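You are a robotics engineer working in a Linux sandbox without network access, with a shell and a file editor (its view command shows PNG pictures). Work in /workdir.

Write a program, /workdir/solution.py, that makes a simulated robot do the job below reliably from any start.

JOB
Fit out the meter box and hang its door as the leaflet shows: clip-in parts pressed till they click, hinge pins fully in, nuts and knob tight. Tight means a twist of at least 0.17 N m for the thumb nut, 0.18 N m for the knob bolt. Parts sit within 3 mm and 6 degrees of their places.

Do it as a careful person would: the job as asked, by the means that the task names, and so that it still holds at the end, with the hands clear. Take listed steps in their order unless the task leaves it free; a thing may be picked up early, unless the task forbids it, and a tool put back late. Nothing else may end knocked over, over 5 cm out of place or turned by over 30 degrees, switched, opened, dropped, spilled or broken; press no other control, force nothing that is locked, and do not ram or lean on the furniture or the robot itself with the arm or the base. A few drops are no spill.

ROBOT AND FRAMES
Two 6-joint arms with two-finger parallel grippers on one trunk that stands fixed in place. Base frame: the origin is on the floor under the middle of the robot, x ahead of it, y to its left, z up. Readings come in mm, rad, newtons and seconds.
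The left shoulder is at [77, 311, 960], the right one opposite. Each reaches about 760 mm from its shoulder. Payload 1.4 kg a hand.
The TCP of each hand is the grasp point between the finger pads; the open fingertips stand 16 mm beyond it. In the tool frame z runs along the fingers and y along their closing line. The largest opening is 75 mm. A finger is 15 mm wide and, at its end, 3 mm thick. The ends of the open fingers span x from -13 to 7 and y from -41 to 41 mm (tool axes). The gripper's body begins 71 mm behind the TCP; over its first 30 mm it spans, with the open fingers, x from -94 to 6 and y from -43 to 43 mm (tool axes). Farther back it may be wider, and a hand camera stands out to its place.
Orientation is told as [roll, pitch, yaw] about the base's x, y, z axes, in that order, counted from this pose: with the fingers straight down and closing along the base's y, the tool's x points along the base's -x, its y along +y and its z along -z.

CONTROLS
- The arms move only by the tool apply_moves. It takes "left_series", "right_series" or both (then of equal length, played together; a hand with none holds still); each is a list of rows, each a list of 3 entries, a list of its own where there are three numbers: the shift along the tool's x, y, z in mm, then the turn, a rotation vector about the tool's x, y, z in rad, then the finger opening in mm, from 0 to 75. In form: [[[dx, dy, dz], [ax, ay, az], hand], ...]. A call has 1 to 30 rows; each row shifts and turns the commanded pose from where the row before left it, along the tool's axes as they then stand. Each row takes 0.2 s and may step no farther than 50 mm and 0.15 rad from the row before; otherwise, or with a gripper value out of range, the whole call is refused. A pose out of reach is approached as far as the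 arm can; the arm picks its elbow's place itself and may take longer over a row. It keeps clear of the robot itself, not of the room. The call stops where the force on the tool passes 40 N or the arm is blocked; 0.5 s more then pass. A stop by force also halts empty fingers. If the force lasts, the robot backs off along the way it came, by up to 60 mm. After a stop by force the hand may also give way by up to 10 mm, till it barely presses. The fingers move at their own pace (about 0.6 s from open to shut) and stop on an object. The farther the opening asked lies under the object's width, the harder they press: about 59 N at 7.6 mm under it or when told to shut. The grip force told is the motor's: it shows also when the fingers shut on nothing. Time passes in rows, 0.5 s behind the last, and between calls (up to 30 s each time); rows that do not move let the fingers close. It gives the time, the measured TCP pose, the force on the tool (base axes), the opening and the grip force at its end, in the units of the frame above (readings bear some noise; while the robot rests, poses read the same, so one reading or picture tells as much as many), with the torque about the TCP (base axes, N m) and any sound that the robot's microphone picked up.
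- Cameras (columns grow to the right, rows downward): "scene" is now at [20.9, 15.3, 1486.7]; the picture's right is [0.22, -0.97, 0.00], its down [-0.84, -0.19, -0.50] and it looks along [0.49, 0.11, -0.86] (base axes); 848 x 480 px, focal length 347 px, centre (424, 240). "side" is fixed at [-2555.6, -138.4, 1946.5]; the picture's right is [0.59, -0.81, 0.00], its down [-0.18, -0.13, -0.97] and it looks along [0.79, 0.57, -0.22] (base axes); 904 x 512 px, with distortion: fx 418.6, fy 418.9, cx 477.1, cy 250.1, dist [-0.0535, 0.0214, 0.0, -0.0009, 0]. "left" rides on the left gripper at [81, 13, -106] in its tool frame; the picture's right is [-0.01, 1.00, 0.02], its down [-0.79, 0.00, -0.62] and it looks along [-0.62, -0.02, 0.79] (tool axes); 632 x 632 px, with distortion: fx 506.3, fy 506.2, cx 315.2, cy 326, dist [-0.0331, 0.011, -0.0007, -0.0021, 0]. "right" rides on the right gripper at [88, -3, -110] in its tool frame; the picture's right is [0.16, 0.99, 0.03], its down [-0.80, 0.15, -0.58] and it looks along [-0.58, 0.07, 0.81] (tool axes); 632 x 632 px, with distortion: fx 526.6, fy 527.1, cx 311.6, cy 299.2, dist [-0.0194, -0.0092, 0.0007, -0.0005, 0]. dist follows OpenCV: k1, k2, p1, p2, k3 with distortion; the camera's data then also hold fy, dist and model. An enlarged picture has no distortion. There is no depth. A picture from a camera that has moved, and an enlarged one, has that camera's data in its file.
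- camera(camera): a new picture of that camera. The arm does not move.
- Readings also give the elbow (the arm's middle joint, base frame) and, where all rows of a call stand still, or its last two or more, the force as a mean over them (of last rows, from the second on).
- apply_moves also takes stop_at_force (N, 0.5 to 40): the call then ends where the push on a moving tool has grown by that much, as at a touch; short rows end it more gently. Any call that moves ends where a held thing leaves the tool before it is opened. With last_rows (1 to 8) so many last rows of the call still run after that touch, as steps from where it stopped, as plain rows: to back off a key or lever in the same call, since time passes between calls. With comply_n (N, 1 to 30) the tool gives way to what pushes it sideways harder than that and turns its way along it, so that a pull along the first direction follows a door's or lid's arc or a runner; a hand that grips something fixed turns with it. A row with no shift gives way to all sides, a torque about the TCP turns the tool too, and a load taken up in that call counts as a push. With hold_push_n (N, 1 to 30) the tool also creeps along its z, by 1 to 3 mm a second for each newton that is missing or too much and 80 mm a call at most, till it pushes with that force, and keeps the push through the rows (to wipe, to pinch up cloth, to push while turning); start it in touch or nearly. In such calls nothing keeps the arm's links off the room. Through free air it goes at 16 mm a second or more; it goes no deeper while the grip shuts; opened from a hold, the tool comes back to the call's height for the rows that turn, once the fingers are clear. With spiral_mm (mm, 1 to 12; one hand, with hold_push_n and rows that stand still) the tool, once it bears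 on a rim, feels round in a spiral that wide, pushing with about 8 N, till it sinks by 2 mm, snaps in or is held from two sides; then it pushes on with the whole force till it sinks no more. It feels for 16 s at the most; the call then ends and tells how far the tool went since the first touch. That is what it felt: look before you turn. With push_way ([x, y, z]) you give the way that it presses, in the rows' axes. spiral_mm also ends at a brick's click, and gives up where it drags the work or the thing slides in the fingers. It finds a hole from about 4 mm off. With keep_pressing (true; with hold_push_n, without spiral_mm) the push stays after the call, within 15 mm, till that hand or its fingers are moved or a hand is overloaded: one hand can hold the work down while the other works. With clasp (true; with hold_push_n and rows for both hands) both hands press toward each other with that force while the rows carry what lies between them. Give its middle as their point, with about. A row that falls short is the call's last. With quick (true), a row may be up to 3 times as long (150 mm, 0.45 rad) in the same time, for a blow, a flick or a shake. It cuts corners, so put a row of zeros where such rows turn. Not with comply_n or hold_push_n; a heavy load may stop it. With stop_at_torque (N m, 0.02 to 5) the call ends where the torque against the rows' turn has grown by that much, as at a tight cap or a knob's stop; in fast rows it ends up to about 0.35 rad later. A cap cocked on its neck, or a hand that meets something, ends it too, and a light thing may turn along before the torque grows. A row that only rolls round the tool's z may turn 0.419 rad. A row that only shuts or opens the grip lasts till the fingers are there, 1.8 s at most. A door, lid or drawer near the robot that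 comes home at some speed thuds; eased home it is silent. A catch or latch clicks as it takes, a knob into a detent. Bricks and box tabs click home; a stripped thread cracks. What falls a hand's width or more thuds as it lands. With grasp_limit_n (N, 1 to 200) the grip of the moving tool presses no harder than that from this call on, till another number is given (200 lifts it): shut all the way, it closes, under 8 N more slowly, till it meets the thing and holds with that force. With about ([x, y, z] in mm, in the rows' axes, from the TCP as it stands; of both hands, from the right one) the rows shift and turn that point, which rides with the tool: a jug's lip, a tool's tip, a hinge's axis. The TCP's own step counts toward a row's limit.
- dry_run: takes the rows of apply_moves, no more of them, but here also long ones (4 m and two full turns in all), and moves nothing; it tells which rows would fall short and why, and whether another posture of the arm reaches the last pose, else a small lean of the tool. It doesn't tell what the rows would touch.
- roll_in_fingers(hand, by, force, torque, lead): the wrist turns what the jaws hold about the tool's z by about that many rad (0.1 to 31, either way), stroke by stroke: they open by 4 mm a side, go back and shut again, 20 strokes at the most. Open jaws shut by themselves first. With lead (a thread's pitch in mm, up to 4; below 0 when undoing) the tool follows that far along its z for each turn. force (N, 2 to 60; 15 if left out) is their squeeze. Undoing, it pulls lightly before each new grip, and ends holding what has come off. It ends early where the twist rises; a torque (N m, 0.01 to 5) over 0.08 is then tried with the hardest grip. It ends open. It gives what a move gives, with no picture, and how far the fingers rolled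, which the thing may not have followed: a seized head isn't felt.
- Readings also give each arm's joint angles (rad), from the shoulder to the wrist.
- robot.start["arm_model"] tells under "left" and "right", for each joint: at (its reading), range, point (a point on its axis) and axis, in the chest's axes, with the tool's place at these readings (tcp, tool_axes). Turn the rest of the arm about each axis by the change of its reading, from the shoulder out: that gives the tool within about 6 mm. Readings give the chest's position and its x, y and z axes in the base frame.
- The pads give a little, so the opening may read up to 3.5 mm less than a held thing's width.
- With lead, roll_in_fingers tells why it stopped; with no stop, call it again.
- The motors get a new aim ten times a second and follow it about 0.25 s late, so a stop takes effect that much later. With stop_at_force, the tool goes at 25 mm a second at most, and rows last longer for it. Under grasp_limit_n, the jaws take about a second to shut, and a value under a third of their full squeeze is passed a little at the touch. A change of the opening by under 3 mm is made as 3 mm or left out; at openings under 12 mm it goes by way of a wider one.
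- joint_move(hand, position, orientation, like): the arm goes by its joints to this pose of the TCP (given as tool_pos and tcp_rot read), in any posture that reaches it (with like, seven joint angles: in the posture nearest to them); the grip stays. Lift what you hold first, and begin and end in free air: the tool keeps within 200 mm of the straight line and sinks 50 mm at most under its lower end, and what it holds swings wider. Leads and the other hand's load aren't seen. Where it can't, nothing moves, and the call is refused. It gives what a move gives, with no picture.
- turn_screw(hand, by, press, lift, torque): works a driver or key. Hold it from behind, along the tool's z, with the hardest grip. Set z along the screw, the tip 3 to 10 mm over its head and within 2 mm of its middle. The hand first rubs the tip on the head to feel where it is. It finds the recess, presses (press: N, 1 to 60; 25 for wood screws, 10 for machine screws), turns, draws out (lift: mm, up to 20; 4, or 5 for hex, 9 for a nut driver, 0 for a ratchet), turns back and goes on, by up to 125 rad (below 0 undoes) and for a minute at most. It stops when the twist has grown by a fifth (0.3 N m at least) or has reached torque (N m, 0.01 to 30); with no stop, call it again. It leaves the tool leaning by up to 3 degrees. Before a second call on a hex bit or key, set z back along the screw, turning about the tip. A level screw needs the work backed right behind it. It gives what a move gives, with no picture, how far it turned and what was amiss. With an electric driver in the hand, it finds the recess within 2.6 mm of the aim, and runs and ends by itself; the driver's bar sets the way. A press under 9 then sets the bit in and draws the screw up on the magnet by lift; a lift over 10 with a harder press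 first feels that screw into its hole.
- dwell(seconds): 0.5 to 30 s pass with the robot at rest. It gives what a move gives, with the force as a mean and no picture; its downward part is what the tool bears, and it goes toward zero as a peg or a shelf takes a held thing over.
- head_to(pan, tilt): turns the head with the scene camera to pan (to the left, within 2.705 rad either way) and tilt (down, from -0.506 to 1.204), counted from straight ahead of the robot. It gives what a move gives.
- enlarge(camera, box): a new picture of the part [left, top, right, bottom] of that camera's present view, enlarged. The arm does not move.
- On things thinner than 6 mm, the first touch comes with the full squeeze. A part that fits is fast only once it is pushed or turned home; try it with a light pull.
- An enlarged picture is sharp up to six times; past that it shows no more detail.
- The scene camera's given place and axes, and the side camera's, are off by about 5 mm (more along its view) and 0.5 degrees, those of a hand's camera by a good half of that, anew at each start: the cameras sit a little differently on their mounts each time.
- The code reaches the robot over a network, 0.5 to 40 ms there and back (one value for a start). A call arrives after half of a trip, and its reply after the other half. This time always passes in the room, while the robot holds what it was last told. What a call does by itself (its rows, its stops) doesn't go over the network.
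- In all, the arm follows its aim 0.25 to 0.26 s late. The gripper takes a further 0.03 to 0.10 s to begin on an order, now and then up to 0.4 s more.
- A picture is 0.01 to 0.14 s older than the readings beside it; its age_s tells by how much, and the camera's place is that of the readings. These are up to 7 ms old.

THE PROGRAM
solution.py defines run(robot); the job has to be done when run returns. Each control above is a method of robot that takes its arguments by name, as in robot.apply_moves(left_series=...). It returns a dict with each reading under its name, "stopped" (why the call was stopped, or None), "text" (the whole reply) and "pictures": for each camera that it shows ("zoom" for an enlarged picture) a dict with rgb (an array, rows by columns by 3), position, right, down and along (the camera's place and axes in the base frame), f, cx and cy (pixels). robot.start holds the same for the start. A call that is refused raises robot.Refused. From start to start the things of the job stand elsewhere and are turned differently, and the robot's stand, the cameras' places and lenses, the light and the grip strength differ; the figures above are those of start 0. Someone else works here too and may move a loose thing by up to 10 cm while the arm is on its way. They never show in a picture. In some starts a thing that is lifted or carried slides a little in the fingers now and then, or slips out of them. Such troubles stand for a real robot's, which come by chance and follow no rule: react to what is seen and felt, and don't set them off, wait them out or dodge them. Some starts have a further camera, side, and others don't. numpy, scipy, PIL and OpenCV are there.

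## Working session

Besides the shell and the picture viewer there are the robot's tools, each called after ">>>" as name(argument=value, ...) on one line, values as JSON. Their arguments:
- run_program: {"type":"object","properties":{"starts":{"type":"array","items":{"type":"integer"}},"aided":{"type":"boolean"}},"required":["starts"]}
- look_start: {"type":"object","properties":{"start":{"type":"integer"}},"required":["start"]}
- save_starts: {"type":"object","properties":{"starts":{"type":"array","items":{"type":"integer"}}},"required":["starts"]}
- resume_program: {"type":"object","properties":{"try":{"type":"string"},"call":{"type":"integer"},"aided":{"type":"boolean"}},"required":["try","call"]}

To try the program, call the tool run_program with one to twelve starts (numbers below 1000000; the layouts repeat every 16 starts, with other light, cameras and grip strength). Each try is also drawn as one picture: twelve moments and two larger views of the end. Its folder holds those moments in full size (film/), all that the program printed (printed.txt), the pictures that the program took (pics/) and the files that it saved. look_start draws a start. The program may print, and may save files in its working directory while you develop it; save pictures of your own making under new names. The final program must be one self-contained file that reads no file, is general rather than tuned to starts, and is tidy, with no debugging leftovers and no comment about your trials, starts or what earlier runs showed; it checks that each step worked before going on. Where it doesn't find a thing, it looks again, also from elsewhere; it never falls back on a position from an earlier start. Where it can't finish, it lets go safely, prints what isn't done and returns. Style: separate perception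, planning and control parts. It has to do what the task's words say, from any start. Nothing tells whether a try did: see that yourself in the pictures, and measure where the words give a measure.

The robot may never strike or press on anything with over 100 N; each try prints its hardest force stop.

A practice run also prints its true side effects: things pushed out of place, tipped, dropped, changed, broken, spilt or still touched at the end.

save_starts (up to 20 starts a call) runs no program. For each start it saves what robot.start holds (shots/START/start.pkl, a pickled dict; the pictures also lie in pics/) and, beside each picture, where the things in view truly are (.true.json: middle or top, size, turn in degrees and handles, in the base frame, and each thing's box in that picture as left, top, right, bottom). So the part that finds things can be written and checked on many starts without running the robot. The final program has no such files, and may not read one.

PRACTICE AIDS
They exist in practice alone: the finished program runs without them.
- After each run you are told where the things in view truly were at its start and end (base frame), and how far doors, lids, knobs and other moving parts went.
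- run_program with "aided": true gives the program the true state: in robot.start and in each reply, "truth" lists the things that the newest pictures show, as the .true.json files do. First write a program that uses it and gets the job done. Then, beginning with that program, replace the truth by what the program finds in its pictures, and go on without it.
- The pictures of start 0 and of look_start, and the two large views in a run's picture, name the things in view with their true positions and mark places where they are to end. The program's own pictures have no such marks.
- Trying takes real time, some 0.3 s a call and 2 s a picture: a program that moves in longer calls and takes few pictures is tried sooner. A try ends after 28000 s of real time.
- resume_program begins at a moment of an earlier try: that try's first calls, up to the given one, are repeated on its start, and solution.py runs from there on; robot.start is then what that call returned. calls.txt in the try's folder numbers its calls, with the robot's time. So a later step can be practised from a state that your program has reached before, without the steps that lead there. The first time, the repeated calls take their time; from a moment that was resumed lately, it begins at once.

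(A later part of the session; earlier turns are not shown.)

```bash
cd /workdir && cat src/e_recognise.py src/f_calibration.py
```

```text
# ======================================================================================
# Perception, part 2: finding the loose parts by colour and outline.
# ======================================================================================

def ramp(value, none, full):
    return np.clip((value - none) / (full - none), 0, 1)


def surroundings(values):
    """The median over a wide area round each pixel, for values between -3 and 3."""
    levels = np.clip(128 + 40 * values[::4, ::4], 0, 255).astype(np.uint8)
    return (cv2.resize(cv2.medianBlur(levels, 31), values.shape[::-1]).astype(np.float32) - 128) / 40


def colour_maps(view, grey):
    """For each of the kit's colours, how well each pixel has it; `grey` is how steel looks."""
    red, green, blue = cv2.split(np.log((view.rgb + np.float32(8)) / (grey + 8).astype(np.float32)))
    redness, yellowness, light = red - green, green - blue, green - surroundings(green)
    tint, golden = np.hypot(redness, yellowness), yellowness - np.maximum(surroundings(yellowness), 0.25)
    glint = ramp(light, 0.25, 0.5) * ramp(green, 0.5, 0.7) * ramp(yellowness, 0.1, 0.2)
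    maps = {"black": ramp(light, -0.25, -0.55) * ramp(tint, 0.28, 0.14),
            "white": ramp(tint, 0.2, 0.11) * ramp(green, -0.5, 0.2),
            "steel": ramp(tint, 0.2, 0.11) * ramp(green, -1.0, -0.3),
            "green": ramp(redness, -0.15, -0.35),
            "yellow": ramp(golden, 0.25, 0.5) * ramp(green, -0.6, 0.0),
            "brass": np.maximum(ramp(golden, 0.1, 0.3) * ramp(redness, -0.15, 0.0), glint),
            "brown": ramp(redness, 0.15, 0.28) * ramp(green, -0.25, -0.5)}
    return {**maps, "ivory": maps["white"], "iron": maps["black"]}


def silhouette(view, bodies):
    mask = np.zeros(view.size[::-1], np.uint8)
    for _, corners in layers(bodies):
        paint(mask, view.project(corners), 1)
    return mask


Guess = collections.namedtuple("Guess", "score body leaning doubt")


def best_first(guesses):
    return sorted(guesses, key=lambda guess: -guess.score)


class Finder:
    """Looks for parts in one view; `home` is where the box first stood on the bench."""

    def __init__(self, view, box, home, grey):
        self.view, self.box, self.home, self.ground = view, box, home, None
        self.coarse, self.coarser = view.reduced(2), view.reduced(6)
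        self.colours = colour_maps(self.coarse, grey)

    def find(self, kind, count, known, ground):
        """The best guesses for up to `count` parts of a kind that lie on a relief, apart from the known bodies."""
        self.ground = ground
        guesses = [guess for site in self._sites(kind, 2 * count + 7, known) for guess in self._guesses(kind, site)]
        guesses = best_first(guesses)[:8 + 6 * count]
        found = []
        for guess in best_first(self.refine(kind, g, known) for g in guesses if g.score > 0.35 * guesses[0].score):
            if len(found) < count and self._covered(guess.body, [other.body for other in found]) < 0.3:
                found.append(guess)
        return found

    def refine(self, kind, guess, known):
        """Fits a guess to the sharp picture, keeping it on the ground."""
        body = guess.body
        turn = min(2.5 / body.radius, 0.14)
        lean = max(turn, 0.1 * (not kind.large)) if guess.leaning else 0.004
        near = [other for other in known if other.distance(body.middle) < body.radius + 40]
        for share in (1.0, 0.3):
            fit = align([self.view], [body], share * spread([1.5, 1.5, 0.5], [lean, lean, turn]), None, near, 40)
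            body = self._settled(body.at(fit.motion @ body.pose))
        score = fit.score * self._size_credit(body) * self._colour_share(kind, body, near)
        return guess._replace(score=score - guess.doubt - 0.12 * self._topples(body), body=body)

    def confirms(self, body, known):
        """Whether a body is still seen where it was, or would be hidden there."""
        fit = align([self.view], [body], spread([2.0, 2.0, 0.5], min(1.5 / body.radius, 0.08)), None, known, 40)
        return fit.score > 0.33 or fit.samples < 25

    def _bench_mask(self, beyond):
        """Which pixels of the coarse view show the board or the bench, up to some way beyond the board's back."""
        pixels = np.moveaxis(np.indices(self.coarser.size[::-1])[::-1], 0, -1)
        points = self.coarser.at_height(pixels.reshape(-1, 2), self.box.world((0, 0, BOARD_TOP))[2])
        mask = np.zeros(len(points), bool)
        for body, half, front in ((self.box, BOARD_X[1] + 15, BOARD_Y[0] - 15), (self.home, BENCH_HALF, BENCH_FRONT - 10)):
            x, y, _ = body.local(points).T
            mask |= (np.abs(x) < half) & (y > front) & (y < BOARD_Y[1] + beyond)
        for body in self.view.blockers:
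            mask &= ~body.hides(points, self.view.eye)
        return cv2.resize(mask.reshape(pixels.shape[:2]).astype(np.float32), self.coarse.size.tolist())

    def _sites(self, kind, count, known):
        """Pixels about which there is much of the kind's colour, and no known thing to account for it."""
        view, free = self.coarse, self._bench_mask(60 * kind.large)
        alike = ("black", "iron", "hole", "ink") if kind.colour == "black" else (kind.colour,)
        alike += ("white", "ivory", "steel") if kind.colour in ("white", "steel") else ()
        for item, corners in layers([body for body in known if body.radius > 70], True):
            if item.colour != "wood":
                paint(free, view.project(corners), 0.3 * (item.colour not in alike))
        free *= 1 - cv2.dilate(silhouette(view, [body for body in known if body.radius <= 70]), None)
        middle = view.at_height(view.size * [0.5, 0.4], self.box.pose[2, 3])
        size = np.sort(kind.shape.high - kind.shape.low)[1] * self.box.scale * view.pixels_per_mm(middle)
        amount = self.colours[kind.colour] * free
        amount = cv2.blur(cv2.blur(amount, (int(size),) * 2), (7, 7)) - 0.6 * cv2.blur(amount, (int(3 * size),) * 2)
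        enough = max(0.04, 0.2 * amount.max())
        for _ in range(count):
            _, most, _, site = cv2.minMaxLoc(amount)
            if most > enough:
                yield np.array(site, float)
                cv2.circle(amount, site, int(0.7 * size), 0.0, -1)

    def _guesses(self, kind, site):
        """The likeliest few ways in which a part might lie at a site."""
        view = self.coarser if kind.large else self.coarse
        spot = self.coarse.at_height(site, self.box.pose[2, 3] - 4)
        radius = kind.shape.radius * self.box.scale

        def attempt(middle, rotation, reach, leaning, doubt):
            body = Body(kind.shape, pose(middle - rotation @ kind.shape.middle * self.box.scale, rotation), self.box.scale)
            score, body = slide(view, body, math.ceil(reach * view.pixels_per_mm(spot)))
            return Guess(score * self._size_credit(body) - doubt / 2, body, leaning, doubt)

        guesses = best_first(attempt(spot, rotation, 5 + 0.3 * radius, leaning, doubt)
                             for rotation, leaning, doubt in self._attitudes(kind, spot, radius))
        best = [guess for guess in guesses if not guess.leaning][:4]
        for guess in [guess for guess in guesses if guess.leaning][:3]:
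            for turn in itertools.product((0.25, 0.25, 0.12), (X, -X, Y, -Y, Z, -Z)):
                rotation = rot(turn[0] * turn[1] * (0.2 if kind.large else 1)) @ guess.body.pose[:3, :3]
                guess = best_first([guess, attempt(guess.body.middle, rotation, 3, True, guess.doubt)])[0]
            best.append(guess)
        return [guess._replace(score=guess.score * self._colour_share(kind, guess.body)) for guess in best]

    def _attitudes(self, kind, spot, radius):
        """Each way of lying flat, and of leaning where the ground has a step, with how unlikely it is."""
        ring = circle(1.0, 0.0, sides=48)
        heights = self.ground.height(spot + (radius + 12) * ring)
        axis = cross(unit((heights - heights.mean()) @ ring), Z)
        leans = [0.0]
        if np.ptp(heights) > 5:
            leans += [0.12] if kind.large else [0.3, 0.6, 0.9]
        steps = 2 * round(min(max(0.9 * radius, 18), 72) / 2)
        for lean, (rank, rest) in itertools.product(leans, enumerate(kind.rests)):
            folds = len(kind.alike) if abs(rest[2, 2]) > 0.9 else 1
            doubt = 0.04 * (lean > 0) + 0.06 * (rank > 1 and not kind.round)
            for step in range(1 if folds >= 12 else math.ceil(steps / folds)):
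                yield rot(lean * axis) @ rot(Z * 2 * math.pi * step / steps) @ rest, lean > 0, doubt

    def _settled(self, body):
        """The body moved along its line of sight to the lowest place where it is not sunk in the ground."""
        ray = body.middle - self.view.eye
        points = body.world(body.shape.points[thin_out(len(body.shape.points), 300)])
        shifts = np.arange(body.corners[:, 2].min() - self.ground.bench, -110, -0.5)[:, None] * ray / -ray[2]
        moved = points + shifts[:, None]
        sunk = (self.ground.height(moved, -2) - moved[..., 2]).max(1)
        first = np.argmax(sunk < 0.5)
        return body.at(shifted(body.pose, shifts[first] + np.clip(sunk[first], 0, 0.5) * ray / ray[2]))

    def _topples(self, body):
        """From 0, where the body's middle lies over what bears it, to 1, where it lies well outside."""
        points = body.world(body.shape.points)
        gaps = points[:, 2] - self.ground.height(points, 2)
        feet = cv2.convexHull(points[gaps < max(gaps.min(), 0) + 2, :2].astype(np.float32))
        return float(ramp(-cv2.pointPolygonTest(feet, body.middle[:2].tolist(), True), 1, 3))

    def _size_credit(self, body):
        """Favours a guess that accounts for more of the picture."""
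        _, width, length = np.sort(body.shape.high - body.shape.low) * body.scale * self.view.pixels_per_mm(body.middle)
        return min(self.view.area(body) / (width * length), 1.0) ** 0.3

    def _patch(self, body):
        """The window of the coarse view round a body, and its corner."""
        pixels = self.coarse.project(body.corners)
        low = np.clip(pixels.min(0) - 6, 0, self.coarse.size - 2).astype(int)
        high = np.clip(pixels.max(0) + 7, low + 1, self.coarse.size).astype(int)
        return (slice(low[1], high[1]), slice(low[0], high[0])), low

    def _colour_share(self, kind, body, others=()):
        """How well the colours bear a guess out: right ones inside, others round it, no second part in its place."""
        window, corner = self._patch(body)
        names = ["outside", "any", *self.colours]
        labels = np.zeros(self.coarse.rgb[window].shape[:2], np.uint8)
        for item, corners in layers([body], True):
            if isinstance(item, Piece) or body.pose[:3, :3] @ item.normal @ (self.view.eye - corners[0]) > 0:
                paint(labels, self.coarse.project(corners) - corner, names.index(item.colour) if item.colour in names else 1)
        right = sum(self.colours[names[k]][window][labels == k].sum() for k in np.unique(labels) if k > 1)
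        ring = (cv2.dilate(labels, None, iterations=4) > 0) & (cv2.dilate(labels, None) == 0)
        spill = self.colours[kind.colour][window][ring].sum() / max(ring.sum(), 1)
        taken = self._covered(body, [other for other in others if other.radius <= 70])
        return float(ramp(right / max((labels > 1).sum(), 1), 0, 0.65) * (1 - 0.7 * spill) * ramp(taken, 0.7, 0.25))

    def _covered(self, body, others):
        if not others:
            return 0.0
        own = silhouette(self.coarse, [body])
        return np.count_nonzero(own & silhouette(self.coarse, others)) / max(np.count_nonzero(own), 1)


# ======================================================================================
# Perception, part 3: where the hands and the cameras truly are.
# ======================================================================================

PLAY = -np.array([0.16, 0.08, 0.05, 0.03, 0.05, 0.06]) * DEG
Posture = collections.namedtuple("Posture", "reading strain")


class Calibration:
    """A Kalman filter over the box's place and size, the cameras' mounts and the errors of the joint readings.

    A joint's true angle is its reading plus a fixed offset, some play against the way it is strained, and a
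    small remainder (the trim) that holds only near the latest look.
    """

    def __init__(self, mounts):
        fields = {"box": (np.zeros(5), [25, 25, 25, 0.04, 0.04]),
                  "scene": (np.zeros(6), [6, 6, 9, 0.01, 0.01, 0.01])}
        for hand in HANDS:
            fields[hand] = np.zeros(6), [3, 3, 3.5, 0.005, 0.005, 0.005]
            fields[hand, "offset"] = np.zeros(6), np.array([1.5, 1.5, 2, 3, 3, 3]) * DEG
            fields[hand, "play"] = PLAY, np.full(6, 0.08 * DEG)
            fields[hand, "trim"] = np.zeros(6), np.zeros(6)
        ends = np.cumsum([len(mean) for mean, _ in fields.values()])
        self.slot = {name: slice(end - len(mean), end) for (name, (mean, _)), end in zip(fields.items(), ends)}
        self.state = np.concatenate([mean for mean, _ in fields.values()])
        self.covariance = np.diag(np.concatenate([deviation for _, deviation in fields.values()]) ** 2)
        self.mounts = mounts

    def __getitem__(self, name):
        return self.state[self.slot[name]]

    @property
    def box(self):
        *position, yaw, scale = self["box"]
        return Body(BOX, pose(position, rot(yaw * Z)), scale)

    @box.setter
    def box(self, body):
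        self["box"][:] = *body.pose[:3, 3], yaw_of(body.pose), body.scale

    def mount(self, camera):
        """A hand camera's pose in its tool's frame; the scene camera's in the room."""
        return self.mounts[camera] @ pose(self[camera][:3], rot(self[camera][3:]))

    def error(self, hand, posture):
        """True joint angles less their readings."""
        return self[hand, "offset"] + self[hand, "trim"] + self[hand, "play"] * posture.strain

    def tool(self, hand, posture):
        return forward(hand, posture.reading + self.error(hand, posture))

    def settle(self, *names):
        """From now on these fields count as known."""
        for name in names:
            self.covariance[self.slot[name]] = self.covariance[:, self.slot[name]] = 0

    def forget_trim(self, hand):
        slot = self.slot[hand, "trim"]
        self.settle((hand, "trim"))
        self.state[slot] = 0
        self.covariance[slot, slot] = np.diag(np.array([0.1, 0.1, 0.15, 0.2, 0.2, 0.2]) * DEG) ** 2

    def _slopes(self, camera, view, pivot):
        """The twist by which things should seem moved in the view, and how that changes with the state."""
        state, here = self.state, pose_twist(view.pose @ inverse(camera()), pivot)
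        slopes = np.zeros((6, len(state)))
        for index in np.flatnonzero(np.diag(self.covariance)):
            self.state = state.copy()
            self.state[index] += 1e-6
            slopes[:, index] = (pose_twist(view.pose @ inverse(camera()), pivot) - here) / 1e-6
        self.state = state
        return here, slopes

    def learn(self, camera, view, fit, noise):
        """Takes in a fit of bodies whose places are known but for `noise` (see `spread`).

        `camera()` gives the camera's pose among these bodies by the filter's state.
        """
        noise, before = noise @ noise.T + np.linalg.inv(fit.information + np.diag([1e-4] * 3 + [1] * 3)), self.state
        for _ in range(3 if norm(fit.twist[:3]) > 6 else 1):
            expected, slopes = self._slopes(camera, view, fit.pivot)
            gain = self.covariance @ slopes.T @ np.linalg.inv(slopes @ self.covariance @ slopes.T + noise)
            self.state = before + gain @ (fit.twist - expected + slopes @ (self.state - before))
        keep = np.eye(len(before)) - gain @ slopes
        self.covariance = keep @ self.covariance @ keep.T + gain @ noise @ gain.T
        view.move_to(camera())

    def observe(self, camera, view, bodies, pivot, noise, least, blockers=()):
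        """Fits the bodies to the view and, if the score is at least `least`, learns from that. Gives the fit."""
        slopes = self._slopes(camera, view, pivot)[1]
        doubt = 1.5 * np.linalg.cholesky(slopes @ self.covariance @ slopes.T + noise @ noise.T)
        wide = norm(doubt[:3]) > 12
        fit = align_widely(view, bodies, doubt, pivot, blockers) if wide else align([view], bodies, doubt, pivot, blockers)
        if fit.score >= least:
            self.learn(camera, view, fit, noise)
        return fit
```

```bash
cd /workdir && cat src/f_world.py src/h_control.py
```

```text
# ======================================================================================
# Perception, part 4: the state of the bench.
# ======================================================================================

HEAD_PAN, HEAD_TILT, TILE = 0.08, 0.92, np.array([159, 90])
LOOSE = ((DOOR, 1), (FUSE_BOARD, 1), (METER, 1), (WINDOW, 1), (SWITCH, 1), (COVER, 1), (CARRIER, 3), (LINK, 1),
         (CABLE_GROMMET, 2), (EARTH_GROMMET, 1), (NUT, 2))


class Trouble(Exception):
    """Something was not found, or an action did not come out as it should."""


class Part:
    """One part of the kit: where it is (None while that is not known) and whether it has been fitted."""

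    def __init__(self, kind, body=None):
        self.kind, self.body, self.fitted, self.failed_grasps = kind, body, False, []


class World:
    """Keeps track of the box on its board and of the parts, by the head's and the hands' cameras."""

    def __init__(self, robot):
        self.robot, self.parts, self.home, self.greys = robot, [], None, {}
        start = robot.start
        self.calibration = Calibration({
            hand: inverse(pose_from_reading(start[hand + "_tool_pos"], start[hand + "_tcp_rot"]))
            @ camera_pose(start["pictures"][hand]) for hand in HANDS})

    @property
    def box(self):
        return self.calibration.box

    @property
    def jig(self):
        box = self.box
        return [box, Body(BOARD, box.pose, box.scale), Body(RACK_SHAPE, box.pose, box.scale)]

    def bodies(self, *without):
        return self.jig + [part.body for part in self.parts if part.body and part not in without]

    def relief(self, *without):
        return bench_relief(self.home, self.bodies(*without))

    def whole_view(self):
        return View(self.robot.camera(camera="scene")["pictures"]["scene"])

    def scene_view(self, points):
        """A sharp view from the head of the region round some points."""
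        pixels = self.overview.project(points)
        low, high = np.clip([pixels.min(0) - 6, pixels.max(0) + 6], 0, self.overview.size)
        counts = np.maximum(np.ceil((high - low) / (TILE - 1)), 1).astype(int)
        first = np.clip((low + high - counts * (TILE - 1)) / 2, 0, None).astype(int)
        corners = [np.minimum(first + index * (TILE - 1), self.overview.size - TILE) for index in np.ndindex(*counts)]
        tiles = [self.robot.enlarge(camera="scene", box=[*c.tolist(), *(c + TILE).tolist()]) for c in corners]
        return View(stitch([tile["pictures"]["zoom"] for tile in tiles]), self.calibration.mount("scene"))

    def hand_view(self, arm):
        picture = self.robot.camera(camera=arm.hand)["pictures"][arm.hand]
        arm.note_pose(camera_pose(picture) @ inverse(self.calibration.mounts[arm.hand]))
        view = View(picture, arm.tool @ self.calibration.mount(arm.hand))
        view.blockers = [Body(gripper_shape(round(arm.width)), arm.tool)] + ([arm.held] if arm.part else [])
        return view

    def find_box(self):
        """Turns the head to the bench and finds the box."""
        for pan, tilt in ((0, 0), (0.12, -0.05), (-0.12, 0.05)):
            self.robot.head_to(pan=HEAD_PAN + pan, tilt=HEAD_TILT + tilt)
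            view = self.overview = self.whole_view()
            self.calibration.mounts["scene"] = view.pose
            places = itertools.product(range(450, 771, 80), range(-240, 321, 80), range(-105, -74, 5))
            hits = [slide(view, Body(BOX, pose((x, y, 765), rot(Z * yaw * DEG)), 0.96), 14) for x, y, yaw in places]
            self.calibration.box = max(hits, key=lambda hit: hit[0])[1]
            sharp, motion, middle = self.scene_view(self.jig[1].corners), np.eye(4), self.box.middle
            for picture, across, along, lean, turn, count in (
                    (view, 4, 40, 0.01, 0.05, 1), (view, 2, 15, 0.012, 0.012, 3),
                    (sharp.reduced(2), 1.5, 5, 0.008, 0.004, 3), (sharp, 2, 2, 0.004, 0.004, 3)):
                doubt = spread([across, across, along], 0, frame(Y, middle - view.eye)) + spread(0, [lean, lean, turn])
                fit = align([picture], [body.at(motion @ body.pose) for body in self.jig[:count]], doubt, limit=1200)
                motion = fit.motion @ motion
            if fit.score > 0.3:
                fit = Fit(pose_twist(motion, middle), middle, fit.score, fit.information, fit.samples)
                return self.calibration.learn(self._among_jig("scene"), sharp, fit, spread(0.3, 0.001))
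        raise Trouble("the box was not found")

    def _among_jig(self, camera, arm=None):
        """A function that gives a camera's pose among the jig's bodies as they now stand, by the filter's state."""
        then = self.box

        def place():
            now, eye = self.box, (arm.tool if arm else np.eye(4)) @ self.calibration.mount(camera)
            return then.place(pose(now.local(eye[:3, 3]), now.pose[:3, :3].T @ eye[:3, :3]))

        return place

    def sight_fingers(self, arm, view):
        """Learns from the empty fingers' outline how the camera sits on the hand."""
        view = copy.copy(view)
        view.pose, view.blockers = self.calibration.mount(arm.hand), []
        return self.calibration.observe(lambda: self.calibration.mount(arm.hand), view,
                                        [Body(gripper_shape(round(arm.width, 1)), np.eye(4))], np.zeros(3),
                                        spread(0.3, 0.01), 0.35)

    def sight(self, arm, view, pivot, least=0.3):
        """Learns from the things in a hand's view where the hand is. Tells whether they were recognised."""
        self.calibration.forget_trim(arm.hand)
        camera = self._among_jig(arm.hand, arm)
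        view.move_to(camera())
        firm, loose = self._firm_and_loose()
        return self.calibration.observe(camera, view, firm, pivot, spread(0.15, 0.001), least, loose).score >= least

    def sight_part(self, view, part):
        """Corrects a lying part's place from a hand's view. Tells whether it was there."""
        body, near = part.body, [other for other in self.bodies(part) if other.distance(part.body.middle) < 200]
        turn = min(3.0 / body.radius, 0.1)
        fit = align([view], [body], spread([3.0, 3.0, 1.5], [0.3 * turn, 0.3 * turn, turn]), None, near, 200)
        if fit.score > 0.3:
            part.body = body.at(fit.motion @ body.pose)
        return fit.score > 0.3

    def sight_depth(self, view, part, axis=Z):
        """Corrects how deep a part sits in its seat. Tells whether it is seen there, or None if the seat is hidden."""
        doubt = spread([0.4, 0.4, 2.5], [0.005, 0.005, 0.15 if part.kind.round else 0.005], frame(X + Y, axis))
        fit = align([view], [part.body], doubt, None, self.bodies(part))
        if fit.samples < 25:
            return None
        if fit.score > 0.3:
            part.body = part.body.at(shifted(part.body.pose, axis * (fit.twist[:3] @ axis)))
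        return fit.score > 0.3

    def sight_load(self, arm, view, doubt=2.0):
        """Corrects how a part sits in the fingers. Tells whether the view, as far as it shows the part, agrees."""
        tool, held = arm.tool, arm.held
        view = copy.copy(view)
        view.blockers = view.blockers[:1]
        turn = min(doubt / held.radius, 0.12)
        across = spread([doubt, 0.6, 0.15 * doubt ** 2], 0, frame(tool[:3, 1], held.middle - view.eye))
        fit = align([view], [held], across + spread(0, [0.012, max(turn, 0.04), 0.012], tool),
                    apply(tool, (0, 0, 8)), self.bodies(), 200)
        if fit.score > 0.3 and fit.samples > 40:
            arm.load = held.at(inverse(tool) @ fit.motion @ held.pose)
        return fit.score > 0.3 or fit.samples <= 40

    def take_stock(self):
        """Fixes the box's place as known and finds all the parts."""
        self.calibration.settle("box", "scene")
        box = self.home = self.box
        self.overview.pose = self.calibration.mount("scene")
        self.parts = [Part(kind) for kind, count in LOOSE for _ in range(count)]
        self.parts += [Part(kind, Body(kind.shape, box.place(place), box.scale))
                       for kind, place in zip((KNOB, PIN, PIN), (KNOB_IN_RACK, *PINS_IN_RACK))]
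        self.survey()

    def move_jig(self, motion):
        """Notes that the board has slid, with all that is on it."""
        self.calibration.box = self.box.at(motion @ self.box.pose)
        for part in self.parts:
            part.body = part.body and part.body.at(motion @ part.body.pose)

    def track_jig(self, doubt=3.0):
        """Finds from the head how far the board has slid. Gives the view."""
        view = self.scene_view(self.jig[1].corners if doubt > 5 else self.box.corners)
        firm, loose = self._firm_and_loose()
        level = spread([doubt, doubt, 0], [0, 0, doubt / 250])
        fit = align_widely(view, firm, level, self.box.middle, loose) if doubt > 5 else None
        if fit and fit.score > 0.25:
            self.move_jig(twist_pose(fit.twist * [1, 1, 0, 0, 0, 1], fit.pivot))
            (firm, loose), level = self._firm_and_loose(), level * 2 / doubt
        fit = align([view], firm, level, self.box.middle, loose, limit=1200)
        if fit.score < 0.25:
            raise Trouble("the box is not seen where it should be")
        self.move_jig(fit.motion)
        return view

    def _firm_and_loose(self):
        return (self.jig + [part.body for part in self.parts if part.body and part.fitted],
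                [part.body for part in self.parts if part.body and not part.fitted])

    def finder(self, view, camera):
        return Finder(view, self.box, self.home, self.greys[camera])

    def note_grey(self, view, camera):
        """Notes, from a view of the empty box, how steel looks to a camera."""
        pixels = view.project(self.box.world(np.random.default_rng(0).uniform(BOX.low, BOX.high, (400, 3))))
        seen = view.shows(pixels)
        for body in view.blockers:
            seen &= ~body.hides(view.at_height(pixels, self.box.pose[2, 3]), view.eye)
        if camera not in self.greys and seen.sum() > 100:
            self.greys[camera] = np.median(view.rgb[tuple(pixels[seen, ::-1].astype(int).T)], axis=0)

    def survey(self):
        """Looks over the whole bench for the parts whose place is not known, or that have left it."""
        area = rectangle(2 * BENCH_HALF, (BENCH_FRONT - 10, BOARD_Y[1] + 70), BOARD_TOP)
        view = self.scene_view(np.vstack([self.box.world(area), self.home.world(area)]))
        self.note_grey(view, "scene")
        finder = self.finder(view, "scene")
        for part in self.parts:
            if part.body and not part.fitted and not finder.confirms(part.body, self.bodies(part)):
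                part.body = None
        self.find_missing(finder)

    def find_missing(self, finder, least=0.28):
        for kind in dict.fromkeys(part.kind for part in self.parts if not part.body):
            missing = [part for part in self.parts if part.kind is kind and not part.body]
            ground = self.relief(*(part for part in self.parts if not (part.fitted or part.kind.large)))
            for part, guess in zip(missing, finder.find(kind, len(missing), self.bodies(), ground)):
                if guess.score > least:
                    part.body = guess.body


# ======================================================================================
# Control, part 1: moving the soft arms.  Each joint acts as a spring with friction, so the
# commanded pose is set ahead of the wanted one by what friction, load and push will take.
# ======================================================================================

STIFFNESS = np.array([80e3, 80e3, 80e3, 10e3, 10e3, 10e3])
Waypoint = collections.namedtuple("Waypoint", "joints torques")


def friction(joints):
    return np.array([0.28, 0.52 + 0.62 * abs(math.sin(joints[1])), 0.35, 0.35, 0.42, 0.34]) * DEG


def eased(count):
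    """Shares of a way, one for each row, that start and end gently."""
    t = np.arange(1, count + 1) / count
    return t - 0.85 * np.sin(2 * math.pi * t) / (2 * math.pi)


class Arm:
    def __init__(self, robot, hand, calibration):
        self.robot, self.hand, self.calibration = robot, hand, calibration
        self.command, self.in_step, self.sounds = None, False, ""
        self.note(robot.start)
        self.opening = min(self.width, 75.0)
        self.target, self.torques, self.heading = self.joints, np.zeros(6), np.zeros(6)
        self.part, self.load, self.weight, self.grip = None, None, 0.0, 0.0

    def note(self, reply):
        """Takes this arm's readings from a reply; after a stop the commanded pose is no longer known exactly."""
        read = pose_from_reading(reply[self.hand + "_tool_pos"], reply[self.hand + "_tcp_rot"])
        if self.command is None or reply["stopped"]:
            self.command, self.in_step = read, False
        self.note_pose(read)
        self.width, self.twist = reply[self.hand + "_gripper_width"], reply[self.hand + "_wrist_torque"][2]
        self.sounds += "".join(line for line in reply["text"].splitlines() if "heard" in line)

    def note_pose(self, read):
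        reading, aim = solve_joints(self.hand, [read, self.command])[0]
        self.posture = Posture(reading, np.clip((aim - reading) / friction(reading), -1, 1))

    @property
    def joints(self):
        return self.posture.reading + self.calibration.error(self.hand, self.posture)

    @property
    def tool(self):
        return forward(self.hand, self.joints)

    @property
    def held(self):
        return self.load.at(self.tool @ self.load.pose)

    def take(self, part, place):
        """Notes that a part now rides in the fingers, at a pose in the tool's frame."""
        self.weight, self.grip, self.sounds = part.kind.weight * part.body.scale ** 3, self.width, ""
        self.part, self.load, part.body = part, part.body.at(place), None

    def drop(self):
        part, self.part, self.load, self.weight = self.part, None, None, 0.0
        self.target, self.torques = self.joints, np.zeros(6)
        return part

    def solve(self, tool):
        return solve_joints(self.hand, tool, self.calibration[self.hand, "offset"])

    def get_in_step(self, command=None):
        """Makes the commanded pose a known one again. The hand has to be in free air."""
        self.command = self.command if command is None else command
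        reply = self.robot.joint_move(hand=self.hand, position=self.command[:3, 3].tolist(),
                                      orientation=angles_of(self.command))
        self.in_step = True
        self.note(reply)
        self.target = self.joints

    def burden(self, joints):
        """The torques that it takes to bear the load."""
        if not self.part:
            return 0.0
        lever = forward(self.hand, joints)[:3, :3] @ self.load.middle
        return self.weight * np.concatenate([Z, cross(lever, Z)]) @ jacobian(self.hand, joints)

    def rows(self, waypoints):
        """The rows of apply_moves that lead through the waypoints."""
        rows, reached, heading = [], self.joints, self.posture.strain
        error, last = reached - self.posture.reading, solve_joints(self.hand, self.command)[0]
        for joints, torques in waypoints:
            moving = np.abs(joints - reached) > 0.05 * DEG
            heading, reached = np.where(moving, np.sign(joints - reached), heading), np.where(moving, joints, reached)
            lead = heading * friction(joints) + (torques + self.burden(joints)) / STIFFNESS
            error = self.calibration.error(self.hand, Posture(joints - error, np.clip(lead / friction(joints), -1, 1)))
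            aim = np.clip(joints - error + lead, JOINT_LOW + 0.02, JOINT_HIGH - 0.02)
            aim[2] = max(aim[2], FOREARM_BEND + LEAST_BEND)
            distance, angle = gap(self.command, forward(self.hand, aim))
            count = 1 + int(max(distance / 46, angle / 0.138))
            for step in range(1, count + 1):
                change = inverse(self.command) @ forward(self.hand, last + (aim - last) * step / count)
                shift, turn = change[:3, 3].round(1), rotvec(change).round(3)
                rows.append([shift.tolist(), turn.tolist(), self.opening])
                self.command = self.command @ pose(shift, rot(turn))
            last, self.target, self.torques, self.heading = aim, joints, torques, heading
        return rows

    def waypoint(self, tool, force=(0, 0, 0), at=None, moment=(0, 0, 0)):
        """The tool at a pose, exerting a force (at a point; else at the TCP) and a moment."""
        joints, margin = self.solve(tool)
        if margin < 0:
            raise Trouble("a pose is out of reach")
        lever = np.zeros(3) if at is None else at - tool[:3, 3]
        return Waypoint(joints, np.concatenate([force, moment + cross(lever, force)]) @ jacobian(self.hand, joints))

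    def line(self, goal, *push, speed=40.0, start=None):
        """Waypoints straight to a tool pose, building up a push on the way (see `waypoint`)."""
        start, end = start or Waypoint(self.target, self.torques), self.waypoint(goal, *push)
        first = forward(self.hand, start.joints)
        distance, angle = gap(first, goal)
        strain = np.abs((end.torques - start.torques) / STIFFNESS).max()
        shares = eased(min(2 + int(max(distance, 150 * angle, 200 * strain) / (0.2 * speed)), 26))
        joints = self.solve([blend(first, goal, share) for share in shares])[0]
        return [Waypoint(q, start.torques + share * (end.torques - start.torques)) for q, share in zip(joints, shares)]

    def arc(self, tool, about, angle, force=(0, 0, 0)):
        """Waypoints that turn the tool about an upright axis, exerting a force there."""
        shares = eased(2 + int(abs(angle) / 0.2))
        return [self.waypoint(turned(tool, share * angle * Z, about), force, about) for share in shares]

    def follow(self, path):
        drive({self: path + path[-1:]})

    def glide(self, goal, *push, **options):
        self.follow(self.line(goal, *push, **options))

    def home_in(self, goal, tolerance, back=Z):
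        """Goes to a pose. Each landing scatters, so one that is off is made anew from a little way back."""
        self.glide(goal, speed=25)
        for attempt in range(5):
            if gap(self.tool, goal)[0] > tolerance * (1 + 0.15 * attempt):
                path = self.line(shifted(goal, 9 * back))
                self.follow(path + self.line(goal, speed=15, start=path[-1]))

    def fly(self, corners):
        """Goes through joint postures at a steady pace."""
        lengths = np.cumsum([0] + [sweep(b - a) + 1e-6 for a, b in zip(corners, corners[1:])])
        marks = np.union1d(lengths[1:], lengths[-1] * eased(3 + int(lengths[-1] / (25 if self.weight > 1 else 36))))
        path = np.column_stack([np.interp(marks, lengths, column) for column in np.transpose(corners)])
        drive({self: [Waypoint(joints, np.zeros(6)) for joints in path]})

    def rise(self, height):
        self.fly([self.target, reachable_near(self.hand, lifted(self.tool, height))])

    def set_fingers(self, opening, **options):
        self.opening = float(np.clip(opening, 0, 75))
        play({self: [[[0, 0, 0], [0, 0, 0], self.opening]] * 2}, **options)


def drive(paths, **options):
    """Takes one arm, or both together, through waypoints."""
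    play({arm: arm.rows(path) for arm, path in paths.items()}, **options)


def play(series, **options):
    count = max(len(rows) for rows in series.values())
    series = {arm: rows + [[[0, 0, 0], [0, 0, 0], arm.opening]] * (count - len(rows)) for arm, rows in series.items()}
    for first in range(0, count, 30):
        robot = next(iter(series)).robot
        reply = robot.apply_moves(**{arm.hand + "_series": rows[first:first + 30] for arm, rows in series.items()}, **options)
        for arm in series:
            arm.note(reply)
            if reply["stopped"]:
                arm.target, arm.torques = arm.joints, np.zeros(6)
        if reply["stopped"]:
            raise Trouble(f"the move was stopped: {reply['stopped']}")
```

```bash
cd /workdir && cat src/g_planning.py
```

```text
# ======================================================================================
# Planning: grasps, places to set a part down between grasps, and ways through the air.
# ======================================================================================

HOVER, STROKE_STEP, STROKE_PLAY = 28.0, 7.5 * DEG, 12.0
PARKED = {"left": pose((190, 470, 1000), rot(Z * 30 * DEG) @ TOOL_DOWN),
          "right": pose((190, -400, 1000), rot(Z * -15 * DEG) @ TOOL_DOWN)}
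WORKING_DISTANCE, LONGEST_PULL = 470.0, 150.0
Grasp = collections.namedtuple("Grasp", "hand tool width")
Transfer = collections.namedtuple("Transfer", "grasp place final")


def touches(body, tool, balls, shifts):
    """For each shift of the tool, whether the balls that ride on it touch a body."""
    return (body.distance(apply(tool, balls[:, :3]) + np.asarray(shifts)[:, None]) <= balls[:, 3]).any(1)


@functools.lru_cache(maxsize=None)
def grasp_table(kind, scale):
    """All sound grasps on a kind: the tool's poses in the part's frame, the widths and how poorly each holds.

    The same list is repeated for each turn that leaves the part alike.
    """
    body, rows, sides = Body(kind.shape, np.eye(4), scale), [], (1,) if len(kind.alike) > 1 else (1, -1)
    grid = np.array(list(itertools.product(np.linspace(-0.45, 0.45, 10), repeat=2)))
    for hold in kind.holds:
        along, height, width = cross(hold.across, Z), hold.z[1] - hold.z[0], hold.width * scale
        middle = np.array([*hold.at, np.mean(hold.z)]) * scale
        face = middle + grid @ np.array([along * min(hold.length, 30), Z * height]) * scale
        balls = gripper_balls(round(width + 2))
        for angle, side, depth in itertools.product(np.arange(-172.5, 181, 7.5) * DEG, sides, (0, 2, 4, 6.5, 10)):
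            rotation = frame(side * hold.across, math.sin(angle) * along - math.cos(angle) * Z)
            tool = pose(middle - rotation @ (0, 0, FINGERTIP - depth), rotation)
            x, _, z = apply(inverse(tool), face).T
            on_pad = (z < FINGERTIP) & (z > -5) & (x < FINGER_FRONT) & (x > -6 - 0.5 * (FINGERTIP - z))
            area = on_pad.mean() * min(hold.length, 30) * height
            if area > 25 and not touches(body, tool, balls, [0 * Z])[0]:
                cramped = sum(touches(body, tool, balls, miss * np.array([X, -X, Z]) @ rotation.T).any() for miss in (1.5, 3))
                rows.append((tool, width, 2.5 * (cramped + ramp(area, min(0.95 * hold.length * height, 150), 25))))
    tools, widths, flaws = map(np.array, zip(*rows))
    return (kind.alike[:, None] @ tools).reshape(-1, 4, 4), *np.tile([widths, flaws], len(kind.alike))


def lifted(tools, height, axis=Z):
    tools = np.array(tools)
    tools[..., :3, 3] += height * axis
    return tools


def way_out(tool):
    """The steepest way up that runs along the fingers' pads."""
    return unit(Z - tool[2, 1] * tool[:3, 1])


def pressing_pose(body, tool, opening):
    """From a grasp on a body, the pose in which the fingertips stand on its top, and the point where they do."""
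    axis = body.pose[:3, 2]
    edge = np.clip(-60 * axis @ tool[:3, 0], -FINGER_FRONT, FINGER_FRONT), 0, FINGERTIP
    along = unit(cross(tool[:3, 1], axis))
    tool = shifted(tool, along * ((body.pose[:3, 3] - apply(tool, edge)) @ along))
    shifts = np.arange(45, -1, -0.25)[:, None] * axis
    tool = shifted(tool, shifts[touches(body, tool, gripper_balls(round(opening)), shifts).argmax()])
    return tool, apply(tool, edge)


def room_behind(home, points):
    """How far points keep from the leaflet that stands behind the box, and from the wall at the bench's end."""
    x, y, z = np.moveaxis(home.local(points), -1, 0)
    return np.minimum(np.maximum(BOARD_Y[1] + 12 + 0.2 * z - y, np.abs(x) - 300), 640 - x)


class Space:
    """The room that the hands have: over the relief, short of the leaflet behind the box and of the bench's ends."""

    MARGINS = (0, 1, 2, 3, 4, 6, 8, 11, 15, 19, 24, 30, 38, 48)

    def __init__(self, relief, home, cameras):
        self.relief, self.home, self.cameras = relief, home, cameras

    def balls(self, hand, opening, load=None):
        balls = gripper_balls(round(opening), self.cameras[hand]).copy()
        balls[:, 3] += 0.015 * np.linalg.norm(balls[:, ::2] - (0, FINGERTIP), axis=1)
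        if load is None:
            return balls
        points = load.world(load.shape.points[thin_out(len(load.shape.points), 200)])
        return np.vstack([balls, np.column_stack([points, np.zeros(len(points))])])

    def clearance(self, tools, balls, steps=(-2, 0, 1, 2, 3, 5)):
        """For each tool pose, how far the balls keep from the relief (up to the last step), and from the bounds."""
        points = (balls[:, :3] @ np.swapaxes(tools[:, :3, :3], 1, 2) + tools[:, None, :3, 3]).astype(np.float32)
        cells, free = self.relief.cells(points), np.full(points.shape[:2], -999.0, np.float32)
        over = points[..., 2] - balls[:, 3].astype(np.float32) - np.float32(self.relief.bench)
        for step in steps:
            margins = np.abs(np.subtract.outer(balls[:, 3] + step, self.MARGINS)).argmin(1)
            for number in np.unique(margins):
                some = np.flatnonzero(margins == number)
                heights = self.relief.grown(self.MARGINS[number]).ravel()[cells[:, some]]
                free[:, some] = np.maximum(free[:, some], np.minimum(over[:, some] - heights / np.float32(10), step))
        return np.column_stack([free.min(1), (room_behind(self.home, points) - balls[:, 3]).min(1)])

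    def blindness(self, hand, tools, target):
        """For each tool pose, from 0 to 1, how badly the hand's camera sees a point."""
        eyes = tools[:, :3, :3] @ self.cameras[hand] + tools[:, :3, 3]
        rays = target + np.linspace(0.08, 0.9, 50)[:, None, None] * (eyes - target)
        hidden = ramp((self.relief.height(rays, 1) - rays[..., 2]).max(0), -2, 4)
        return np.maximum(hidden, ramp(unit(eyes - target)[:, 2], 0.45, 0.1))

    def route(self, hand, start, goal, opening, load=None):
        """Joint waypoints from one posture to another, by the lowest way that keeps clear."""
        balls, steps = self.balls(hand, opening, load), (0, 3, 6, 12)
        ends = np.array([forward(hand, start), forward(hand, goal)])
        at_ends = self.clearance(ends, balls, steps)
        best, least = None, math.inf
        for corners in self._detours(hand, start, goal, ends):
            tools = np.array([forward(hand, a + (b - a) * share) for a, b in zip(corners, corners[1:])
                              for share in np.linspace(0, 1, 2 + int(sweep(b - a) / 14))])
            away = np.linalg.norm(tools[:, None, :3, 3] - ends[:, :3, 3], axis=2)
            needed = np.minimum((at_ends - 2.5 + 0.15 * np.maximum(away - 60, 0)[..., None]).min(1), 11)
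            lack = float((needed - self.clearance(tools, balls, steps)).max())
            if lack < least:
                best, least = corners, lack
            if lack <= 0:
                break
        return best if least < 8 else None

    def _detours(self, hand, start, goal, ends):
        yield [start, goal]
        for rise, back in sorted(itertools.product((0, 20, 45, 75, 110, 150), (0, 50, 110)), key=sum):
            height = ends[:, 2, 3].max() + rise
            ups = [reachable_near(hand, lifted(end, (height - end[2, 3]) * share)) for end in ends for share in (0.5, 1)]
            backs = [reachable_near(hand, shifted(forward(hand, up), -back * X)) for up in ups[1::2] if back]
            yield [start, ups[0], ups[1], *backs, ups[3], ups[2], goal]


def sweep(turns):
    """About how far (mm) the gripper's outermost points go with these turns of the joints."""
    return norm(turns * [500, 450, 300, 220, 180, 200])


def reachable_near(hand, tool):
    """Joints for a tool pose, leaning the tool outward about its TCP if it is out of reach."""
    side = cross(unit((tool[:3, 3] - ARM_BASE[hand]) * [1, 1, 0]), Z)
    leans = np.arange(0, 0.7, 0.02)
    joints, margins = solve_joints(hand, [turned(tool, lean * side, tool[:3, 3]) for lean in leans])
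    return np.clip(joints[np.argmax(np.minimum(margins, 0.1) - 0.05 * leans)], JOINT_LOW + 0.05, JOINT_HIGH - 0.05)


def nearest_pose(hand, joints, tools, space, opening):
    """Which of some tool poses is in reach, keeps clear of things and is nearest to a posture."""
    postures, margins = solve_joints(hand, tools)
    costs = np.array([sweep(posture - joints) for posture in postures]) + 2e4 * np.maximum(0.16 - margins, 0)
    costs += 1e3 * ramp(tools[:, 2, 2], -0.5, 0)
    some = np.argsort(costs)[:200]
    free = space.clearance(tools[some], space.balls(hand, opening)).min(1)
    return some[np.argmin(costs[some] + 400 * np.maximum(2 - free, 0))]


class Planner:
    """Finds the cheapest chain of picks and puts that takes a part from where it lies to one of some places."""

    PICK_COST = 4.0

    def __init__(self, kind, scale, space, offsets, failed=()):
        self.tools, self.widths, flaws = grasp_table(kind, scale)
        self.space, self.offsets, self.middle, self.folds = space, offsets, kind.shape.middle * scale, len(kind.alike)
        self.flaws = flaws + np.random.default_rng(len(failed)).uniform(0, len(failed), (2, len(flaws)))
        for grasp in failed:
            unlike = (((self.tools[:, 2] - grasp.tool[2]) / [0.3, 0.3, 0.3, 4]) ** 2).sum(1)
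            self.flaws[HANDS.index(grasp.hand)] += 2 * np.exp(-unlike) * (self.widths == grasp.width)

    def _reach_costs(self, place, approach):
        """For each hand and grasp, the cost of the postures at a place and at the start of the approach to it."""
        tools = place @ self.tools
        costs = np.full((2, len(tools)), np.inf)
        some = np.flatnonzero(tools[:, 2, 2] < -0.1)
        lean = np.arccos(-tools[some, 2, 2].clip(-1, 1)) ** 2
        for number, hand in enumerate(HANDS):
            if norm(place[:2, 3] - ARM_BASE[hand][:2]) < 820:
                there, before = solve_joints(hand, [tools[some], lifted(tools[some], 1, approach)], self.offsets[hand])[1]
                margin = np.minimum(there, before + 0.02)
                costs[number, some] = np.where(margin > 0.09, 2 * ramp(margin, 0.25, 0.09) + lean, np.inf)
        return costs

    def _crowding_costs(self, place, costs, spare):
        """Adds the costs of coming close to things, with the fingers opened by `spare`, and of a poor view."""
        for (number, hand), width in itertools.product(enumerate(HANDS), np.unique(self.widths)):
            some = np.flatnonzero(np.isfinite(costs[number]) & (self.widths == width))
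            balls = self.space.balls(hand, min(width + spare, 75))
            if len(some):
                costs[number, some], before = np.inf, costs[number].copy()
                some = some[self.space.clearance(place @ self.tools[some], balls[::-5], (0,)).min(1) >= 0]
                free = self.space.clearance(place @ self.tools[some], balls).min(1)
                blind = self.space.blindness(hand, lifted(place @ self.tools[some], 15), apply(place, self.middle) + 5 * Z)
                costs[number, some] = before[some] + np.where(free > 0, 4 * ramp(free, 4.5, 0) ** 2, np.inf) + 6 * blind
        return costs

    def first_transfer(self, start, goals, stops, approach):
        """The first pick and put of the best chain, or None.

        `stops` are places where the part may be set down; the goals are come at from a shift of `approach`.
        """
        places, approaches = [start, *goals, *stops], [HOVER * Z] + [approach] * len(goals) + [HOVER * Z] * len(stops)
        costs = np.array([self._reach_costs(*pair) for pair in zip(places, approaches)]) + self.flaws / 2
        tilts = np.abs((np.array(places)[:, None, 2, :3] * self.tools[:, :3, 1]).sum(-1))
        costs[0] += np.where(tilts[0] < 0.65, 6 * tilts[0] ** 2, np.inf)
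        costs[1 + len(goals):] += np.where(tilts[1 + len(goals):, None] < 0.1, 0, np.inf)
        by_turn, checked = costs.reshape(len(places), 2, self.folds, -1), set()
        while True:
            chain = self._cheapest_chain(by_turn.min(2).reshape(len(places), -1), len(goals))
            if not chain:
                return None
            fresh = {0, *(place for _, place in chain)} - checked
            if not fresh:
                number, index = divmod(chain[0][0], by_turn.shape[3])
                pick, put = self.tools[index::by_turn.shape[3]][by_turn[[0, chain[0][1]], number, :, index].argmin(1)]
                grasp = Grasp(HANDS[number], pick, self.widths[index])
                return Transfer(grasp, places[chain[0][1]] @ put @ inverse(pick), len(chain) == 1)
            for place in fresh:
                self._crowding_costs(places[place], costs[place], 5 if 0 < place <= len(goals) else 7)
            checked |= fresh

    def _cheapest_chain(self, costs, goal_count):
        """Pairs of grasp and place that lead from place 0 to a goal."""
        to_go = np.full(len(costs), np.inf)
        to_go[1:1 + goal_count] = 0
        stages = []
        for _ in range(4):
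            onward = costs + to_go[:, None]
            totals = costs + onward.min(0) + self.PICK_COST
            to_go = totals.min(1)
            stages.append((to_go[0], totals.argmin(1), onward))
            to_go[0] = np.inf
            if min(stage[0] for stage in stages) < to_go.min() + self.PICK_COST:
                break
        length = int(np.argmin([stage[0] for stage in stages]))
        chain, place = [], 0
        for _, grasps, onward in stages[length::-1] if np.isfinite(stages[length][0]) else []:
            chain.append((grasps[place], int(onward[:, grasps[place]].argmin())))
            place = chain[-1][1]
        return chain


def turning_stroke(kind, scale, place, space, offsets):
    """The best hand, and its tool's poses through one clockwise stroke, to turn a part about its upright axis."""
    tools, widths, flaws = grasp_table(kind, scale)
    some = (tools[:, 0, 1] > 0.999) & (tools[:, 2, 2] < -0.6) & (flaws < flaws.min() + 1.2)
    count = round(2 * math.pi / STROKE_STEP)
    turns = place @ np.array([pose(rotation=rot(-Z * k * STROKE_STEP)) for k in range(count)])
    best, most = None, -math.inf
    for hand, (tool, flaw) in itertools.product(HANDS, zip(tools[some], flaws[some])):
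        poses = turns @ tool
        good = solve_joints(hand, [poses, lifted(poses, 15)], offsets[hand])[1].min(0) > 0.13
        if good.sum() > 4:
            good[good] = space.clearance(poses[good], space.balls(hand, widths[0] + STROKE_PLAY)).min(1) > 0.9
            lengths = [min(np.argmin(np.append(np.roll(good, -first), False)), 25) for first in range(count)]
            first = int(np.argmax(lengths))
            merit = math.log(lengths[first] + 1) - 0.7 * flaw - 2.0 * math.acos(max(-tool[2, 2], 0) - 1e-9)
            if lengths[first] > 4 and merit > most:
                best, most = (hand, np.roll(poses, -first, 0)[:lengths[first]], widths[0]), merit
    return best


def resting_places(kind, box, relief, near):
    """Ways to set a part down on free spots of the board: before each arm, between them and near a point."""
    top = box.world((0, 0, BOARD_TOP))[2]
    flat = np.abs(relief.bench + relief.grown(0) / 10 - top) < 1
    room = cv2.distanceTransform(flat.astype(np.uint8), cv2.DIST_L2, 3)[::4, ::4]
    spots = np.moveaxis(np.indices(room.shape), 0, -1) * 4 + relief.CORNER
    radius = kind.shape.radius * box.scale
    places = []
    for wish in ((450, 250), (430, 0), (450, -250), near[:2]):
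        cost = np.linalg.norm(spots - wish, axis=2) - 6 * np.minimum(room, radius + 30) + 1e4 * (room < radius + 4)
        best = np.unravel_index(cost.argmin(), cost.shape)
        for rest, yaw in itertools.product(kind.stands if cost[best] < 5e3 else [], np.arange(0, 360, 30)):
            if rest[2, 2] > 0.9 and yaw * len(kind.alike) >= 360:
                continue
            body = Body(kind.shape, pose(rotation=rot(Z * yaw * DEG) @ rest), box.scale)
            places.append(shifted(body.pose, np.append(spots[best] - body.middle[:2], top - body.corners[:, 2].min())))
    return places


def wide_resting_places(kind, box, home, relief):
    """Ways to lay the fuse board or the door down so that it lies firm: on the board, or across the box's rim."""
    corners = kind.shape.pieces[0].corners[:4] * box.scale
    outline = np.vstack([np.linspace(a, b, int(norm(b - a) / 3)) for a, b in zip(corners, np.roll(corners, -1, 0))])
    inside = np.vstack([outline[::4] * share for share in np.linspace(0.1, 1, 10)])
    spots = np.array(list(itertools.product(range(350, 651, 30), range(-450, 541, 30), [0])))
    places = []
    for yaw, level in itertools.product(np.arange(0, 180, 15) * DEG + yaw_of(box.pose), (BOARD_TOP, RIM)):
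        turn, height = rot(Z * yaw), box.world((0, 0, level))[2]
        tops = relief.height(spots[:, None] + inside @ turn.T, 8).max(1)
        for spot in spots[np.abs(tops - height) < 1]:
            rim = spot + outline @ turn.T
            feet = rim[relief.height(rim, 1) > height - 1, :2].astype(np.float32)
            if len(feet) > 2 and cv2.pointPolygonTest(cv2.convexHull(feet), spot[:2].tolist(), True) > 22:
                if room_behind(home, rim + height * Z).min() > 5:
                    places += [pose(spot + height * Z, turn @ rot(Z * half)) for half in (0, math.pi)]
    return places


def wall_pose(hand, box, x, distance, offset):
    """A pose in which the shut fingers hook behind the box's front wall, or (to go back) point at its face."""
    if distance < 0:
        spot, finger, leans = box.world((x, -100.4, RIM)), (FINGER_FRONT, 0, -9), np.arange(0.1, 0.9, 0.03)
        outward = unit((spot - ARM_BASE[hand]) * [1, 1, 0])
    else:
        spot, finger, leans = box.world((x, -102, 30)), (-6, 0, FINGERTIP), np.arange(0.9, 1.1, 0.03)
        outward = unit(unit((spot - ARM_BASE[hand]) * [1, 1, 0]) + 2 * box.pose[:3, 1])
    turns = [frame(-box.pose[:3, 0], math.sin(lean) * outward - math.cos(lean) * Z) for lean in leans]
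    tools = [pose(spot - turn @ finger, turn) for turn in turns]
    margins = np.min([solve_joints(hand, [shifted(tool, shift) for tool in tools], offset)[1]
                      for shift in (0 * Z, 20 * Z, distance * box.pose[:3, 1])], 0)
    return tools[np.argmax(np.minimum(margins, 0.14) - 0.01 * leans)]


def viewing_postures(hand, mount, box, count):
    """Postures, as unlike as can be, from which a hand's camera sees the box from a safe height."""
    random, tools = np.random.default_rng(0), []
    for _ in range(2500):
        rotation = rot(Z * random.uniform(-1.9, 1.9)) @ rot(np.append(random.uniform(-0.6, 0.6, 2), 0)) @ TOOL_DOWN
        sight = rotation @ apply(mount, (0, -30, random.uniform(270, 400)))
        tools.append(pose(box.world((*random.uniform(-40, 40, 2), 20)) - sight, rotation))
    joints, margins = solve_joints(hand, tools)
    joints = joints[(margins > 0.22) & (np.array(tools)[:, 2, 3] > box.world((0, 0, RIM))[2] + 85)]
    chosen = [joints[np.argmin(np.linalg.norm(joints - np.median(joints, 0), axis=1))]]
    while len(chosen) < count:
        chosen.append(joints[np.argmax(np.linalg.norm((joints[:, None] - chosen) * [2, 2, 1, 1, 1, 0.5], axis=2).min(1))])
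    return chosen
```

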